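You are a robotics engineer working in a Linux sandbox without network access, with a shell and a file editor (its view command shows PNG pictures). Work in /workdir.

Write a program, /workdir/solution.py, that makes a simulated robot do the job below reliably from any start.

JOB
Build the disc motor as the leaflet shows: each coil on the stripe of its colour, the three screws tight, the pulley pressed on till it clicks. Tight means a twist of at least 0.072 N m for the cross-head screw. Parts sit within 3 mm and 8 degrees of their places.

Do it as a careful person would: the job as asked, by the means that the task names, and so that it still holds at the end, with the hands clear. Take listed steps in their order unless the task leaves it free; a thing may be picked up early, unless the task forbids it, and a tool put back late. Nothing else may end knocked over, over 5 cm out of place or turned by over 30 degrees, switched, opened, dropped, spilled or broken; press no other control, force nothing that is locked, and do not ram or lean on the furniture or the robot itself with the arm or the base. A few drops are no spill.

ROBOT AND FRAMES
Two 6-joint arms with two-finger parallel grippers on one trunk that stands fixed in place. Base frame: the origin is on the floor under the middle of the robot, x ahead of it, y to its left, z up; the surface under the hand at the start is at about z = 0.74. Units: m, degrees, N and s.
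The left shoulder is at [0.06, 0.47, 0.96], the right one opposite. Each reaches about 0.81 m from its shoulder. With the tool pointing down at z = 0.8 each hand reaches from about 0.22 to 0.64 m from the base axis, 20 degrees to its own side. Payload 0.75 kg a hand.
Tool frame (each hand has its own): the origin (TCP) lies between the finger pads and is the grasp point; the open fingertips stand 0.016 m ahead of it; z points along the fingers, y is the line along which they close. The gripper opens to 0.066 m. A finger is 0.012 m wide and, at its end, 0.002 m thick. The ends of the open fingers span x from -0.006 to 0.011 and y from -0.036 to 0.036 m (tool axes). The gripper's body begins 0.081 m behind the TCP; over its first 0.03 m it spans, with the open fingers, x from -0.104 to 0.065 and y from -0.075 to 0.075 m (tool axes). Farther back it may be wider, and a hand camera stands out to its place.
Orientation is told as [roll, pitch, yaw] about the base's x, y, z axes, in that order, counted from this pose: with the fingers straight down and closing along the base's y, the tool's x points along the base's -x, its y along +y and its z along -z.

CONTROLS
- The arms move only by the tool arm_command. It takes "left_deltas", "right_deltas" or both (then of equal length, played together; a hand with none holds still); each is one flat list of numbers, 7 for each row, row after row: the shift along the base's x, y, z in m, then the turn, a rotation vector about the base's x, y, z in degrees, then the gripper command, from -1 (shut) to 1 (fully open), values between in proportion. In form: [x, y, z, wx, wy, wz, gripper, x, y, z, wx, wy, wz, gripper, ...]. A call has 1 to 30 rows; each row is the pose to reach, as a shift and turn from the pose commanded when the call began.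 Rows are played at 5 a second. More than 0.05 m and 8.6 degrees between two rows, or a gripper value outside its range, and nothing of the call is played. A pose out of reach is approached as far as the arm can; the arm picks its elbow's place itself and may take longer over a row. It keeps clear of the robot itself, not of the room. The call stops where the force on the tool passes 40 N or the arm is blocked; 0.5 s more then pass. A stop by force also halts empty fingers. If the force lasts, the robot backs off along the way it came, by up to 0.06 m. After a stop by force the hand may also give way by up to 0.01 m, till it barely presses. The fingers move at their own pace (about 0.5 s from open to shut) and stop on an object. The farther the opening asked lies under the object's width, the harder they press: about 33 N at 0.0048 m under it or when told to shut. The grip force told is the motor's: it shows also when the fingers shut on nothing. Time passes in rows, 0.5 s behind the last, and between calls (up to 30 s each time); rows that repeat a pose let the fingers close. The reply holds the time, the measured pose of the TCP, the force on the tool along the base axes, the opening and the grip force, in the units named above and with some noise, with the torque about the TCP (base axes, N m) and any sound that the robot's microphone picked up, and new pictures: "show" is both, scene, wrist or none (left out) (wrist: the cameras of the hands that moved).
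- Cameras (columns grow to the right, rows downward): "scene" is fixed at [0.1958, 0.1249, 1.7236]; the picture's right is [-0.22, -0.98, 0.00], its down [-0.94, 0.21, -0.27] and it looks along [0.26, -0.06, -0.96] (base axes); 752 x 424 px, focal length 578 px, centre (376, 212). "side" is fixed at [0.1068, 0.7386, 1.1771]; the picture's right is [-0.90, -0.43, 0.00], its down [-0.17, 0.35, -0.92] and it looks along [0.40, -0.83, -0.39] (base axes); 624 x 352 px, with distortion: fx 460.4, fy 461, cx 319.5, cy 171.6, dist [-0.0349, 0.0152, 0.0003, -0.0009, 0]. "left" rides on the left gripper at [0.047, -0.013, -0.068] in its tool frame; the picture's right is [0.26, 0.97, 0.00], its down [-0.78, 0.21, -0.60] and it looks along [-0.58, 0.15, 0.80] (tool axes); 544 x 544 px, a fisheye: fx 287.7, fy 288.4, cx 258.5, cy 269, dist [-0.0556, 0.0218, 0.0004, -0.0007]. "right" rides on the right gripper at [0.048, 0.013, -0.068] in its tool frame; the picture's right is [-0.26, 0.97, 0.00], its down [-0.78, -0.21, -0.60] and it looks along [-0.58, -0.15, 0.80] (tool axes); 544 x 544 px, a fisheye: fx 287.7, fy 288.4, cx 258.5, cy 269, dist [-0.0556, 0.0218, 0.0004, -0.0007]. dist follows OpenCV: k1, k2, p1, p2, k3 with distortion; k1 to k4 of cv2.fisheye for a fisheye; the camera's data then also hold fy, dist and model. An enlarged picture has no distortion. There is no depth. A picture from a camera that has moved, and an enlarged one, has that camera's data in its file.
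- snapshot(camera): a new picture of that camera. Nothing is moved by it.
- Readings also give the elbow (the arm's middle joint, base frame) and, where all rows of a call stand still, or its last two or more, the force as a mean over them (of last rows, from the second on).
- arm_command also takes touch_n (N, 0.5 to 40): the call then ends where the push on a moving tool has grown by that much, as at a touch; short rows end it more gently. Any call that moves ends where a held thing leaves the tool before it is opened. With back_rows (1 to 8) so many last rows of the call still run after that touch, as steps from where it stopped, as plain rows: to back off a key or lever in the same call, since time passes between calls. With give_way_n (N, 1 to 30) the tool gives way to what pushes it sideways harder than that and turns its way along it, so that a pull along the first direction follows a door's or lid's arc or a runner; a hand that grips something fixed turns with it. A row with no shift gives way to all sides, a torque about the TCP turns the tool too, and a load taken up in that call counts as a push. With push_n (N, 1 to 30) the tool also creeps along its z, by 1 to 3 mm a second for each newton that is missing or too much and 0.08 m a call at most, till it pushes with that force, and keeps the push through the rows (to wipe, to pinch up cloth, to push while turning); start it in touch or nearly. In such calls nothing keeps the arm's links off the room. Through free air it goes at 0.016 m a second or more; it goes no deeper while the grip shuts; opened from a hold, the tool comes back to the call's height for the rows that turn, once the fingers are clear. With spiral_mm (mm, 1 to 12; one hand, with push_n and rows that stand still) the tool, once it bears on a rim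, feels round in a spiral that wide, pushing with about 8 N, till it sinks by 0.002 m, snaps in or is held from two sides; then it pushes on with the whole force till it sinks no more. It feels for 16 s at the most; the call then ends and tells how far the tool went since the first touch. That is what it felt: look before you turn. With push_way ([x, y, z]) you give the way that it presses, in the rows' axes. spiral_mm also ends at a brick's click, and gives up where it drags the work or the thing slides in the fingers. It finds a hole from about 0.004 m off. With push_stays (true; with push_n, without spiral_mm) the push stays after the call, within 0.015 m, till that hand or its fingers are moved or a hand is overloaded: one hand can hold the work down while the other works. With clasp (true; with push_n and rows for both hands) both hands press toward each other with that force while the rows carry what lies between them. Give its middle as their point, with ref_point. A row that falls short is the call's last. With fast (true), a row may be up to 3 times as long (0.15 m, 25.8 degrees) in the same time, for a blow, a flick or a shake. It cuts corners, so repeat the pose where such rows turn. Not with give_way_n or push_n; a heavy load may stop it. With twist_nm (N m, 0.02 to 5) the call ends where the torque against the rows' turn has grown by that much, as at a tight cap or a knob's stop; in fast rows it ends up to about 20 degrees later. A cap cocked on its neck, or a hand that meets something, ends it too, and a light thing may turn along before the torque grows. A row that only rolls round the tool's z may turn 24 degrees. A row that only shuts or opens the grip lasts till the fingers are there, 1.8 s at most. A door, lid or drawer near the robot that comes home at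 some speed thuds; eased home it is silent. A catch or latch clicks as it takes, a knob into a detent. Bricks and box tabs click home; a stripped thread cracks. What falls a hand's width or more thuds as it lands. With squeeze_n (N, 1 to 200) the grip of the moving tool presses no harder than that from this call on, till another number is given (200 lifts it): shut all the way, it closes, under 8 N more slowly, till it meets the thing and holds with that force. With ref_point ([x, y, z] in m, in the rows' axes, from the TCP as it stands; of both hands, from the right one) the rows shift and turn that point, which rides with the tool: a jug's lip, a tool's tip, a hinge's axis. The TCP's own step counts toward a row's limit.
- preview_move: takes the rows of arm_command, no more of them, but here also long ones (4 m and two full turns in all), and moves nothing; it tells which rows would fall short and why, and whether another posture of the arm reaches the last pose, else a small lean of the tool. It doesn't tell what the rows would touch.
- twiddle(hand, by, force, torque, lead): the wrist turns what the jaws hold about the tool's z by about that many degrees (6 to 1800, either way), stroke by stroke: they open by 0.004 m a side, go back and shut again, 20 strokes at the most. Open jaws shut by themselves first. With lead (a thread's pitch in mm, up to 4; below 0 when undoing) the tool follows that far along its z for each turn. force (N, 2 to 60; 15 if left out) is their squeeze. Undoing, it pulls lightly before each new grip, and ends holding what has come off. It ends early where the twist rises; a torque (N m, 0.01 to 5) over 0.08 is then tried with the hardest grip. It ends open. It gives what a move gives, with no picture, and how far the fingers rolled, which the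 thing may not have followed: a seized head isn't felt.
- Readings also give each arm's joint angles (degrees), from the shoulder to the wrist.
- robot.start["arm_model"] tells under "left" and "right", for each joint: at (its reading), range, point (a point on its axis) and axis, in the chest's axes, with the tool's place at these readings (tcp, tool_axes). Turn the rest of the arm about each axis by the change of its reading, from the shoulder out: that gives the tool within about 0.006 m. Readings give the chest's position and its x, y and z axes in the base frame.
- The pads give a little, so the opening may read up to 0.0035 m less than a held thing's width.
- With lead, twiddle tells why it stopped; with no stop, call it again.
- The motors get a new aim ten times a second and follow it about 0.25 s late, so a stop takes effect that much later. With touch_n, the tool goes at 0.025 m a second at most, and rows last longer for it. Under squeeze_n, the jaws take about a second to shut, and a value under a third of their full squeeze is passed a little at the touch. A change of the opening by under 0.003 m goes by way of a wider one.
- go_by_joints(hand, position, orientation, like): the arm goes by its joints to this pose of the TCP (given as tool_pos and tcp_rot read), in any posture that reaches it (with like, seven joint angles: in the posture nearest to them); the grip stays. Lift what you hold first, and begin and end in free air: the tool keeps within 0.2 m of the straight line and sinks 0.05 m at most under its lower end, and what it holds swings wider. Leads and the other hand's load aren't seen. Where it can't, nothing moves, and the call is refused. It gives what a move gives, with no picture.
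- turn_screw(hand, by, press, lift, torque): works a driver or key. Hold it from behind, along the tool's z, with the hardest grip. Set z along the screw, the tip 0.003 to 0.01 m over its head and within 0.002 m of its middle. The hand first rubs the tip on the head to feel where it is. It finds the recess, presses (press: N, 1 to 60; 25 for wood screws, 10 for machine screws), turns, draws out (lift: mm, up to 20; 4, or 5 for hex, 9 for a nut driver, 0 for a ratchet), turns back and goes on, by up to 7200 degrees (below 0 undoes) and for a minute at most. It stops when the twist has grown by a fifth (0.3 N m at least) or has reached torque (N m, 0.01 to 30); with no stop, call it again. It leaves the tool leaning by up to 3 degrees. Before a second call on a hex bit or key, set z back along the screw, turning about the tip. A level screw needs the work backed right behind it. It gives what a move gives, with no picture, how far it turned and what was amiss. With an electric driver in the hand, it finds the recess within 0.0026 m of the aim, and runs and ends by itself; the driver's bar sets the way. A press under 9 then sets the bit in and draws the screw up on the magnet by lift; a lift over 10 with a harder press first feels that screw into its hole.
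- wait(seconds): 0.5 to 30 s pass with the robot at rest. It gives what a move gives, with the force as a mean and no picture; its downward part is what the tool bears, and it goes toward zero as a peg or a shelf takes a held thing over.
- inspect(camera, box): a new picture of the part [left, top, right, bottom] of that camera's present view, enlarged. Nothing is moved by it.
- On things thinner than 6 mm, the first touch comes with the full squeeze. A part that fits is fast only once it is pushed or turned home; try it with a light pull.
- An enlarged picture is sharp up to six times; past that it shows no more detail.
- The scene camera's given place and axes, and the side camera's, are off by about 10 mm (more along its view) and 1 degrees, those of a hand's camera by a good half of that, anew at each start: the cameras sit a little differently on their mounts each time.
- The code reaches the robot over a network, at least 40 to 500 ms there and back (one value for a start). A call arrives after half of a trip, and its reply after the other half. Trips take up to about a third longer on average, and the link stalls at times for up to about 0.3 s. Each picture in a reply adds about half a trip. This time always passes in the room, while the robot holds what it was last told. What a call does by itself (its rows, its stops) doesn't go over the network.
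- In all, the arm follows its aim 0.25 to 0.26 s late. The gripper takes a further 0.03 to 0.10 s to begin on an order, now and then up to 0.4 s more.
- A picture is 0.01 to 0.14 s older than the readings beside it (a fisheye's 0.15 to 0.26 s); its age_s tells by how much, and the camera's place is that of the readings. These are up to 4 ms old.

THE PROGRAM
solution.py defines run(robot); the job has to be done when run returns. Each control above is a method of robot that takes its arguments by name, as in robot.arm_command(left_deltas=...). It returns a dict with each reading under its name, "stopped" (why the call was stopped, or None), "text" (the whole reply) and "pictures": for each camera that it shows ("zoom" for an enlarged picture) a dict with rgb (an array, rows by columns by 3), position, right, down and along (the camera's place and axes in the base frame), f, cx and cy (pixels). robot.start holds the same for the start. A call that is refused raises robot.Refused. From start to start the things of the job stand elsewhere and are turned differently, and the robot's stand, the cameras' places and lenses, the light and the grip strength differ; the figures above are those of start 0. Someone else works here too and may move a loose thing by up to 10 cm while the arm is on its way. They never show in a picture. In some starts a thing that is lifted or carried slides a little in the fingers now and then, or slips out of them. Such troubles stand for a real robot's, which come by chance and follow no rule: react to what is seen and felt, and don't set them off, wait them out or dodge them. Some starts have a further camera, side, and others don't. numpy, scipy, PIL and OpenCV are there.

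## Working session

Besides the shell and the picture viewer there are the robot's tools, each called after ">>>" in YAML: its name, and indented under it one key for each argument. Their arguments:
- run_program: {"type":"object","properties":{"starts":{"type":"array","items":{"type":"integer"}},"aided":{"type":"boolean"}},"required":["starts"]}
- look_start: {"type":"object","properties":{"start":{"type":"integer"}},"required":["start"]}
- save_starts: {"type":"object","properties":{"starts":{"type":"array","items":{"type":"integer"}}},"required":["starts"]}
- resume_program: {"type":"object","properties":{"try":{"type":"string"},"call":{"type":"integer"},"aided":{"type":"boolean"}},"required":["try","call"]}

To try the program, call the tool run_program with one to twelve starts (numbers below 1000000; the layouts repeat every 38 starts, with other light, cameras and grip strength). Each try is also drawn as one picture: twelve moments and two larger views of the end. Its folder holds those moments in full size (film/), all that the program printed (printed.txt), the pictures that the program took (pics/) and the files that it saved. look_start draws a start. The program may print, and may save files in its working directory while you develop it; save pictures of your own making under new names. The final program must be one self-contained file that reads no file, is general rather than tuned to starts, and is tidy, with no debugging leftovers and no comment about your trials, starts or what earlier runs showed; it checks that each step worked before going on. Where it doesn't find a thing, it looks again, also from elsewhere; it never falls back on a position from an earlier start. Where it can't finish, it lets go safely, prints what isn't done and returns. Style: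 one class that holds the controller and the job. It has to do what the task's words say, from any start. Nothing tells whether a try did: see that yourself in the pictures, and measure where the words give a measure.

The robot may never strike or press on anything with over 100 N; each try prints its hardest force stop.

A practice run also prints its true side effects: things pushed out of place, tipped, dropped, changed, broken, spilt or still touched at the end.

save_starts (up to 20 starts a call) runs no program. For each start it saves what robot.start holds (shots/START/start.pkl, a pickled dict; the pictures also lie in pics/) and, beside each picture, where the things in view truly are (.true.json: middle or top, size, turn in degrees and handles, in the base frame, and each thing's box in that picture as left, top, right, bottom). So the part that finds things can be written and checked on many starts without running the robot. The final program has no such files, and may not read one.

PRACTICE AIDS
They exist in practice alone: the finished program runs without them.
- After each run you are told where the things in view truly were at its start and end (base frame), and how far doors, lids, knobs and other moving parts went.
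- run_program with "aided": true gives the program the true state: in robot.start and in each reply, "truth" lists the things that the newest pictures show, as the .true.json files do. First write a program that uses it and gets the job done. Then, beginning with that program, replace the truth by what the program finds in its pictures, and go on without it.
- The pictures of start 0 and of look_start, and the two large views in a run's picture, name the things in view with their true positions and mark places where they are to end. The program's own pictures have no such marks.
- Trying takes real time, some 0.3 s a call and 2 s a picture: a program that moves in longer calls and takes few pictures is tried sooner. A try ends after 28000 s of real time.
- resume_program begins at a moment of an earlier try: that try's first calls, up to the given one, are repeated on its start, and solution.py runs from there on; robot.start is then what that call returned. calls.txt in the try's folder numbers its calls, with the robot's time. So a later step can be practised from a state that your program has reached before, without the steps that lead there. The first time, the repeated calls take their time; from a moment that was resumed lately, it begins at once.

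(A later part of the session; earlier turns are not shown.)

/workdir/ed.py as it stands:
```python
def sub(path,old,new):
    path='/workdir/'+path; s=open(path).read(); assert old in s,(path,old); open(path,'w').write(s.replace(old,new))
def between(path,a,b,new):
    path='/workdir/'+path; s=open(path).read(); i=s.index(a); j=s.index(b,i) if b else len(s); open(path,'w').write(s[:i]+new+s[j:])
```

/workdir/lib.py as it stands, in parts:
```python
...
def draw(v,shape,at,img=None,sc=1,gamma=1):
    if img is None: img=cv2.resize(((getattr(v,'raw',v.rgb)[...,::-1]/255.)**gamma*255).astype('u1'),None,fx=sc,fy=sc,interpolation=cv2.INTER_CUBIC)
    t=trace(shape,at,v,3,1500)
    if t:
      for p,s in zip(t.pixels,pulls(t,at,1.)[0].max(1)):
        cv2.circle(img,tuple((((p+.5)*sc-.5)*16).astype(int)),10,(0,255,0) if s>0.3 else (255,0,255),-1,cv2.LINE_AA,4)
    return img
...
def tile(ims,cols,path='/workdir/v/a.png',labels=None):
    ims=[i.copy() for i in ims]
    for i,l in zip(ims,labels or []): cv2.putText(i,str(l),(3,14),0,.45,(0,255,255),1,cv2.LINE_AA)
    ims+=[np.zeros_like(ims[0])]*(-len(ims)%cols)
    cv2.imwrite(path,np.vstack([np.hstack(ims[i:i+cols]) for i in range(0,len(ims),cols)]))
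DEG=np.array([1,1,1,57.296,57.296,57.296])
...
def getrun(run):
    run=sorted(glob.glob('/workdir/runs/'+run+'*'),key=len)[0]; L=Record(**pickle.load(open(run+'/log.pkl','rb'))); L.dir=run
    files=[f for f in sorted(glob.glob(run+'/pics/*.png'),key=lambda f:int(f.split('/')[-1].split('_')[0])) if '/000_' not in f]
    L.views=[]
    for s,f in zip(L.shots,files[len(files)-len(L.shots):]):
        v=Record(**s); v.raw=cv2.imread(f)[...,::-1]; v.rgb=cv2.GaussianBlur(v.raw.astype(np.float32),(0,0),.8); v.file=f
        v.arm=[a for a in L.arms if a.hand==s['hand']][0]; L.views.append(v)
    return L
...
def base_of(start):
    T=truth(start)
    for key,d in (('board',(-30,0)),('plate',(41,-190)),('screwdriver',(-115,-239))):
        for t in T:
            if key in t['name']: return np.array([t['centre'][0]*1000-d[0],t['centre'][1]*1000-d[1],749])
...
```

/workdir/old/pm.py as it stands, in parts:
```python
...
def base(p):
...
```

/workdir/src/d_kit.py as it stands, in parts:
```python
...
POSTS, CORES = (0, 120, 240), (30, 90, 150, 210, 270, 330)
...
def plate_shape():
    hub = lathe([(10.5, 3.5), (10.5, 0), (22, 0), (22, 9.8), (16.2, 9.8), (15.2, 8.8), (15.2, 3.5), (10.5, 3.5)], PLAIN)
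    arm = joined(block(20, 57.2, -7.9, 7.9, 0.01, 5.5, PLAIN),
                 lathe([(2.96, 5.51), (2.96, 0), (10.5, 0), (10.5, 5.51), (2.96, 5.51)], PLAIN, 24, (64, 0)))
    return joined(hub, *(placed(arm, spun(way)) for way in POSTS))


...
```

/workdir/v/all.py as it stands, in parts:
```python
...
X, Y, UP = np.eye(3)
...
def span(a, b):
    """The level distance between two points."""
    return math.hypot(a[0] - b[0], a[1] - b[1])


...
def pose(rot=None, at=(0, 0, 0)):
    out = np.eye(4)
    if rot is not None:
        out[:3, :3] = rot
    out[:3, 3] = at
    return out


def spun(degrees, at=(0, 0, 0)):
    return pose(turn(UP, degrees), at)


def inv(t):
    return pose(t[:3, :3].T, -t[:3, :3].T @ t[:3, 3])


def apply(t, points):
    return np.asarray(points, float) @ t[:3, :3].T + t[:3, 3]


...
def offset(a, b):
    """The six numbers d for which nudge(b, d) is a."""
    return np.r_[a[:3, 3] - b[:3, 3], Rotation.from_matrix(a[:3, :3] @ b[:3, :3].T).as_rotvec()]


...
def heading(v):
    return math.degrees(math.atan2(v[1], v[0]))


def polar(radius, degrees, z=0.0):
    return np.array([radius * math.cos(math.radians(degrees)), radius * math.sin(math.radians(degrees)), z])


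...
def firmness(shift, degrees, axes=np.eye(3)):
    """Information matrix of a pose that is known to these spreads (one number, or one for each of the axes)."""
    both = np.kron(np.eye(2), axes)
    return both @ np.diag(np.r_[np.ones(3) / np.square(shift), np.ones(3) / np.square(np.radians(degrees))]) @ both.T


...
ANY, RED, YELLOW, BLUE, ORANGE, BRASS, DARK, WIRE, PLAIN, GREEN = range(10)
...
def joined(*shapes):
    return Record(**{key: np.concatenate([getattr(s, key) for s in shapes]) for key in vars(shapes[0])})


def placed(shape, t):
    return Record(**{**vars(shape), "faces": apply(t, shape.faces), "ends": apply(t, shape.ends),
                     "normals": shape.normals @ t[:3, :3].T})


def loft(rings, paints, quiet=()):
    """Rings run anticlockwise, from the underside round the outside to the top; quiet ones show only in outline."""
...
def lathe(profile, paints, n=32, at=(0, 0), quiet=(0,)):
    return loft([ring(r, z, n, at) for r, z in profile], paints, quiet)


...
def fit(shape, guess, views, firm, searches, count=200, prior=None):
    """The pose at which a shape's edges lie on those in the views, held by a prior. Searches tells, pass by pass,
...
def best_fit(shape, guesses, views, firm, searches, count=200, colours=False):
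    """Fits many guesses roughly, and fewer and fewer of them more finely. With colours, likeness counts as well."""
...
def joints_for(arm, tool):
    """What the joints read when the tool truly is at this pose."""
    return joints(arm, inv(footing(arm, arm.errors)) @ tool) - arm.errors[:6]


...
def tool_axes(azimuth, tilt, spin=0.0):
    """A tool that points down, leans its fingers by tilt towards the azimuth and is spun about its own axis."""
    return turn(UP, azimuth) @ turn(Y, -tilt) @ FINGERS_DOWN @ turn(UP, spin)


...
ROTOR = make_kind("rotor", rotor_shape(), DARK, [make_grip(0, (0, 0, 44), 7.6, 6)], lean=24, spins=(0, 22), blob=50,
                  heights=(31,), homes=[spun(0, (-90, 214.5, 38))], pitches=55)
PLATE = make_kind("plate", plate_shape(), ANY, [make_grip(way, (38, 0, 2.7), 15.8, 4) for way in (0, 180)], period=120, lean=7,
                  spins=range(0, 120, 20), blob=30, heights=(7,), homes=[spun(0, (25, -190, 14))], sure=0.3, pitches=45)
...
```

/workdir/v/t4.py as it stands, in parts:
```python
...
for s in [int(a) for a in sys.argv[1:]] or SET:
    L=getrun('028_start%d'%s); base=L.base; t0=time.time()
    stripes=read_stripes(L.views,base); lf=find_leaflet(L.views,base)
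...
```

View /workdir/v/a.png

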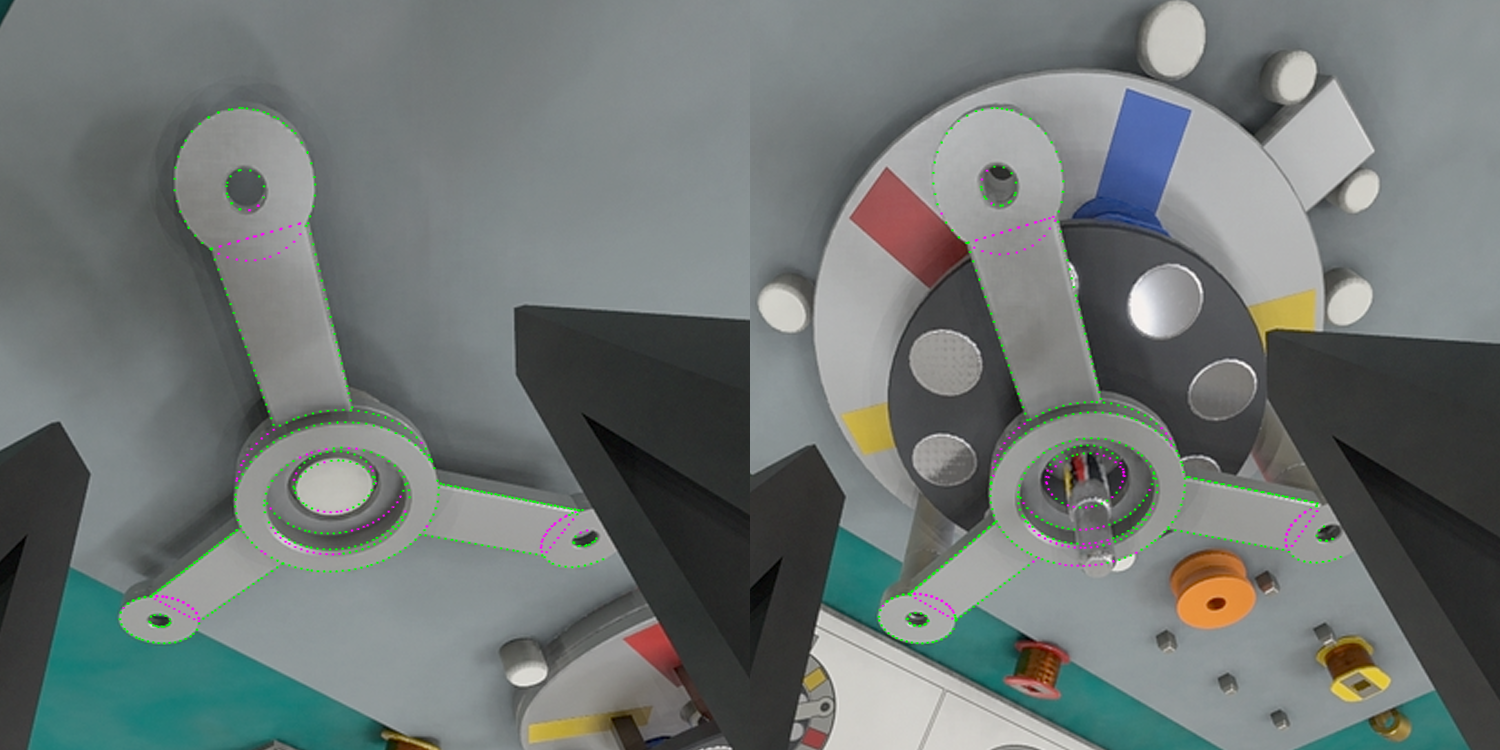

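```bash
cd /workdir; python3 - <<'E'
exec(open('ed.py').read())
between('src/d_kit.py','def plate_shape','BOARD_EDGES =','''def plate_shape():
    hub = lathe([(10.5, 3), (10.5, 0), (21.9, 0), (21.9, 9.9), (15.8, 9.9), (15.2, 9.2), (15.2, 3), (10.5, 3)], PLAIN,
                quiet=(0, 5, 6))
    ways = np.r_[np.linspace(-131, 131, 20), 160, 200]
    hole, rim = (np.array([polar(radius, way) for way in ways]) + 64 * X for radius in (2.87, 10.55))
    rim[-2:] = (19, 7.96, 0), (19, -7.96, 0)
    arm = loft([hole + 5.9 * UP, hole + 3 * UP, rim * (1, 1, 0) + 0.01 * UP, rim + 5.9 * UP, hole + 5.9 * UP], PLAIN, (0, 1))
    return joined(hub, *(placed(arm, spun(way)) for way in POSTS))


''')
E
cat > v/t7.py <<'E'
exec(open('/workdir/lib.py').read())
L=getrun('017'); V={v.n:v for v in L.views}; M=getrun('018'); V.update({v.n:v for v in M.views}); base=L.base
ims=[]
for n,g in ((235,(25,-190,14)),(317,(0,0,60)),(326,(0,0,60))):
    v=V[n]
    f=best_fit(PLATE.shape,[base@spun(0,g)],[v],firmness(3,3) if n!=326 else firmness((2,2,.5),.3),(5,3,1.5,.7),600); print(f.score,offset(f.at,base@spun(0,g))*DEG)
    ims.append(cv2.resize(draw(v,PLATE.shape,f.at,gamma=.8),(600,600),interpolation=cv2.INTER_AREA))
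R=getrun('016'); print([(v.n,v.fisheye) for v in R.views])
ro=[t for t in R.things if t.kind.name=='rotor'][0]
for v in [v for v in R.views if v.n>158 and not v.fisheye][::6][:2]+[R.views[-1]]:
    ims.append(cv2.resize(((v.raw[...,::-1]/255.)**.75*255).astype('u1'),(600,600),interpolation=cv2.INTER_AREA))
f=fit(ROTOR.shape,ro.at,[v],firmness(3,3),(3,1.5),900); ims[-1]=cv2.resize(draw(v,ROTOR.shape,f.at,gamma=.8),(600,600),interpolation=cv2.INTER_AREA); print(f.score,(inv(R.base)@f.at))
tile(ims,3)
E
python3 v/t7.py
```

```text
0.7023767409831218 [-0.11 -0.13 -0.08  0.11 -0.27  0.06]
0.6905072195265841 [-1.14  0.63  0.57  0.35 -0.42  0.22]
0.4721278547994775 [-0.09  0.6  -0.69 -0.22 -0.23 -0.06]
[(5, True), (6, True), (9, True), (11, True), (13, True), (15, True), (17, True), (19, True), (21, True), (24, True), (26, True), (28, True), (30, True), (32, True), (34, True), (36, True), (38, False), (44, False), (45, True), (51, False), (52, True), (64, False), (65, True), (77, False), (78, True), (83, False), (84, True), (95, False), (96, True), (112, False), (114, False), (120, False), (121, True), (138, False), (140, False), (147, False), (148, True), (158, False), (161, False), (169, False), (170, True), (179, False), (180, True), (190, False), (191, True), (203, False), (204, True), (215, False), (216, True), (232, False)]
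0.7587167615355708 [[-0.25 -0.97 -0.01  1.03]
 [ 0.97 -0.25  0.    0.49]
 [-0.   -0.    1.   38.2 ]
 [ 0.    0.    0.    1.  ]]
```

View /workdir/v/a.png

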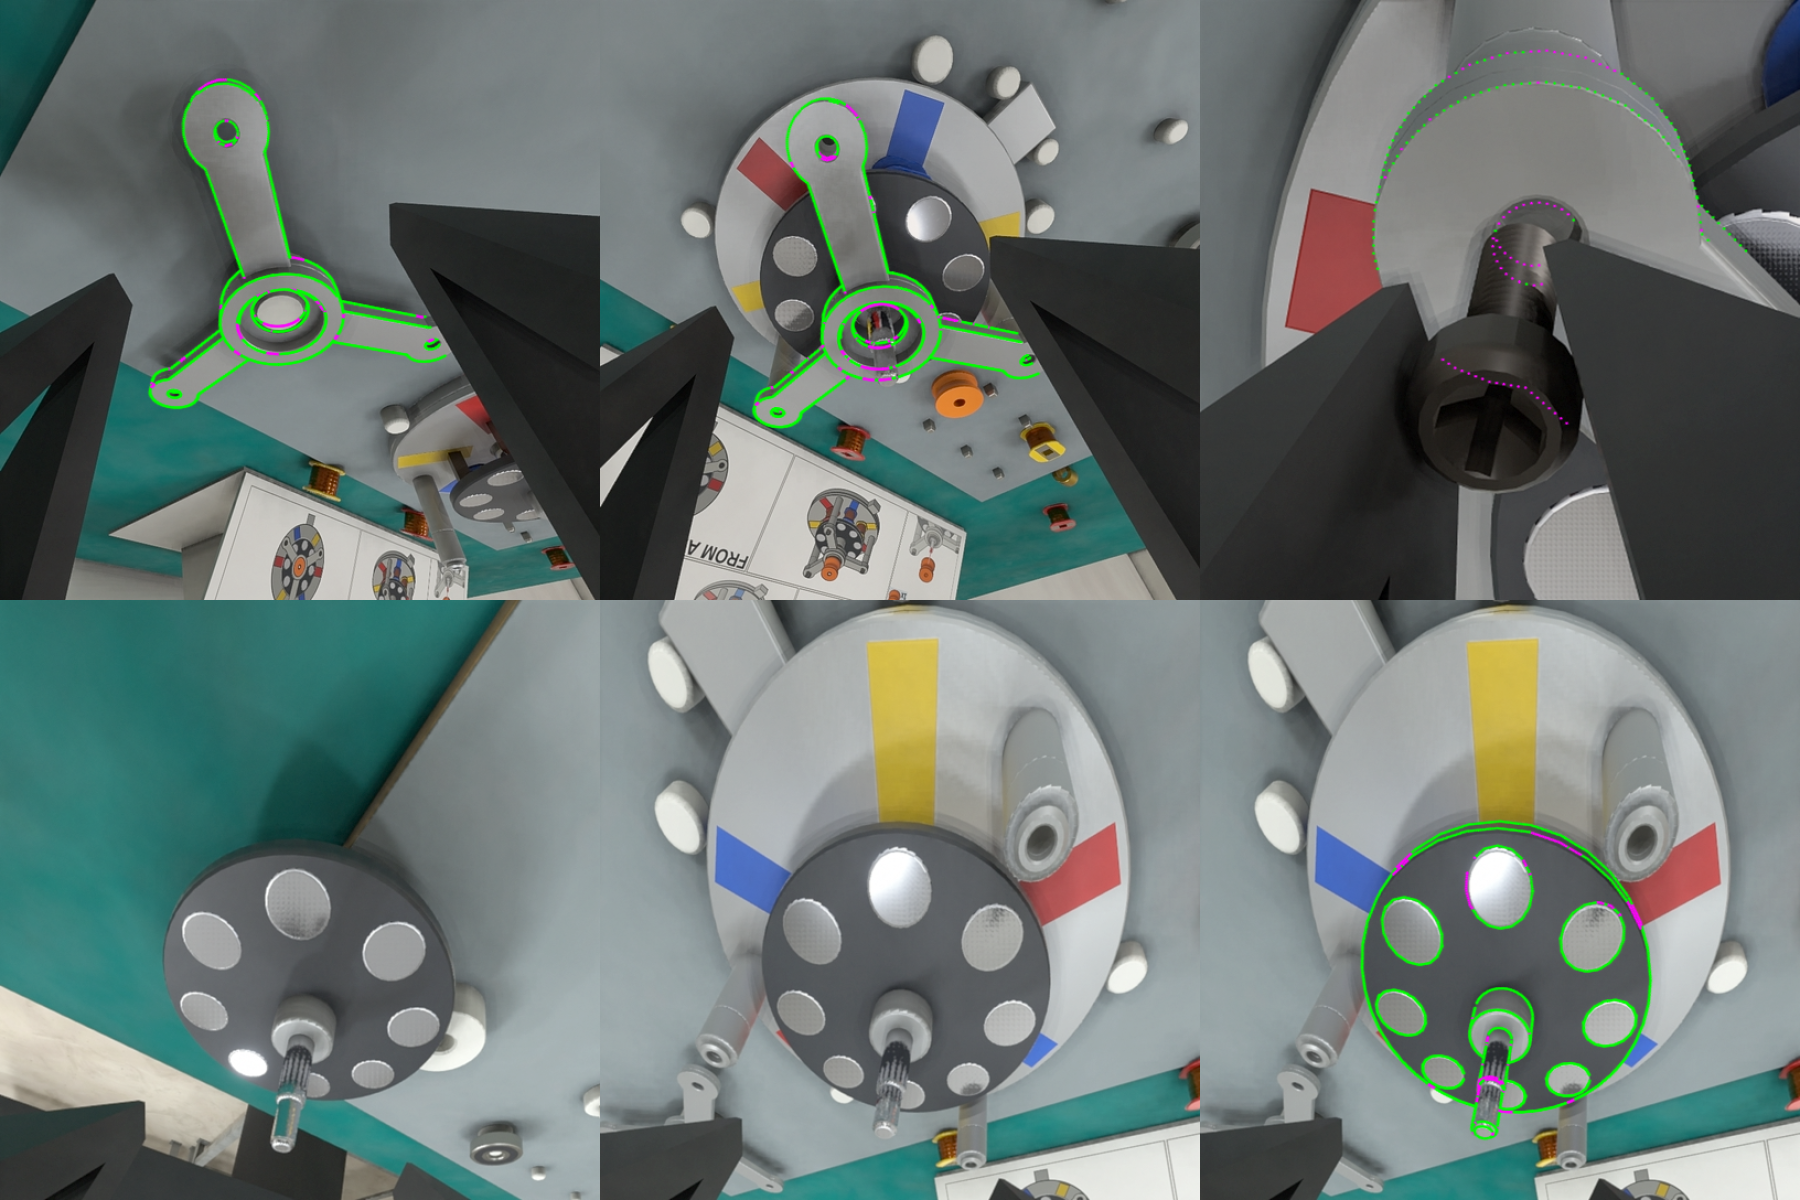

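```bash
cd /workdir; cat > v/t8.py <<'E'
exec(open('/workdir/lib.py').read())
for s in (1,5,8,9,13,14,16,19,21,22):
    L=getrun('028_start%d'%s)
    if s==1: print(L.arms[0].shoulder,L.arms[0].links)
    for way in (0,120):
      o=[]
      for a in L.arms:
        p=apply(L.base,polar(64,way,67))
        for tilt in (0,4,8,12):
            rot=tool_axes(heading(p-a.shoulder),tilt); t=pose(rot,p-rot@(0,0,14)); q=joints_for(a,t)
            o.append(int(np.degrees(q[2])))
        o.append('|%d|'%span(p,a.shoulder))
      print(s,base_of(s)[:2],way,*o)
E
python3 v/t8.py; grep -h "STOP/SOUND" runs/*/notes.txt | cut -d' ' -f3- | sed 's/[0-9.]\+/N/g' | sort | uniq -c | sort -rn | head -20
```

```text
[  60.  -469.9  960. ] [305.82 300.02 199.82]
1 [ 480. -170.] 0 34 43 50 56 |580| 0 0 0 0 |818|
1 [ 480. -170.] 120 56 61 67 72 |528| 0 0 0 0 |719|
5 [ 530. -120.] 0 0 0 0 22 |653| 0 0 0 0 |784|
5 [ 530. -120.] 120 17 31 40 47 |607| 0 0 0 0 |681|
8 [480. -70.] 0 0 0 18 31 |640| 0 0 0 0 |719|
8 [480. -70.] 120 16 30 39 47 |607| 0 0 16 30 |615|
9 [480.  30.] 0 0 0 0 0 |673| 0 0 0 0 |655|
9 [480.  30.] 120 0 0 0 0 |667| 48 55 61 66 |546|
13 [480. -70.] 0 0 0 0 24 |616| 0 0 0 0 |739|
13 [480. -70.] 120 0 24 35 44 |587| 0 0 25 36 |634|
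14 [480. -70.] 0 0 0 7 26 |613| 0 0 0 0 |727|
14 [480. -70.] 120 9 27 37 45 |588| 0 0 18 31 |621|
16 [ 430. -170.] 0 57 63 68 73 |531| 0 0 0 0 |756|
16 [ 430. -170.] 120 70 75 79 84 |504| 0 0 0 0 |655|
19 [ 480. -120.] 0 4 26 36 44 |599| 0 0 0 0 |753|
19 [ 480. -120.] 120 40 48 54 60 |555| 0 0 0 0 |655|
21 [ 480. -120.] 0 19 32 41 48 |590| 0 0 0 0 |772|
21 [ 480. -120.] 120 44 51 57 63 |552| 0 0 0 0 |670|
22 [ 480. -220.] 0 51 57 63 68 |523| 0 0 0 0 |847|
22 [ 480. -220.] 120 70 75 79 83 |474| 0 0 0 0 |747|
     17 STOP/SOUND arm_command stopped in row N (right hand): the force on the tool passed its limit at N N (the readings are from after the stop); the commanded pose is now the measured one []
      5 STOP/SOUND twiddle the jaws are shut, and hold nothing []
      2 STOP/SOUND twiddle the twist at the wrist rose to the torque asked for []
      2 STOP/SOUND arm_command stopped in row N (right hand): it sank and bears again, or is held from two sides; the commanded pose is now the measured one []
      1 STOP/SOUND twiddle the grip shut on nothing []
      1 STOP/SOUND arm_command stopped in row N (right hand): the torque grew by the amount asked; the commanded pose is now the measured one []
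      1 STOP/SOUND arm_command stopped in row N (right hand): the held thing left the tool; the commanded pose is now the measured one []
```

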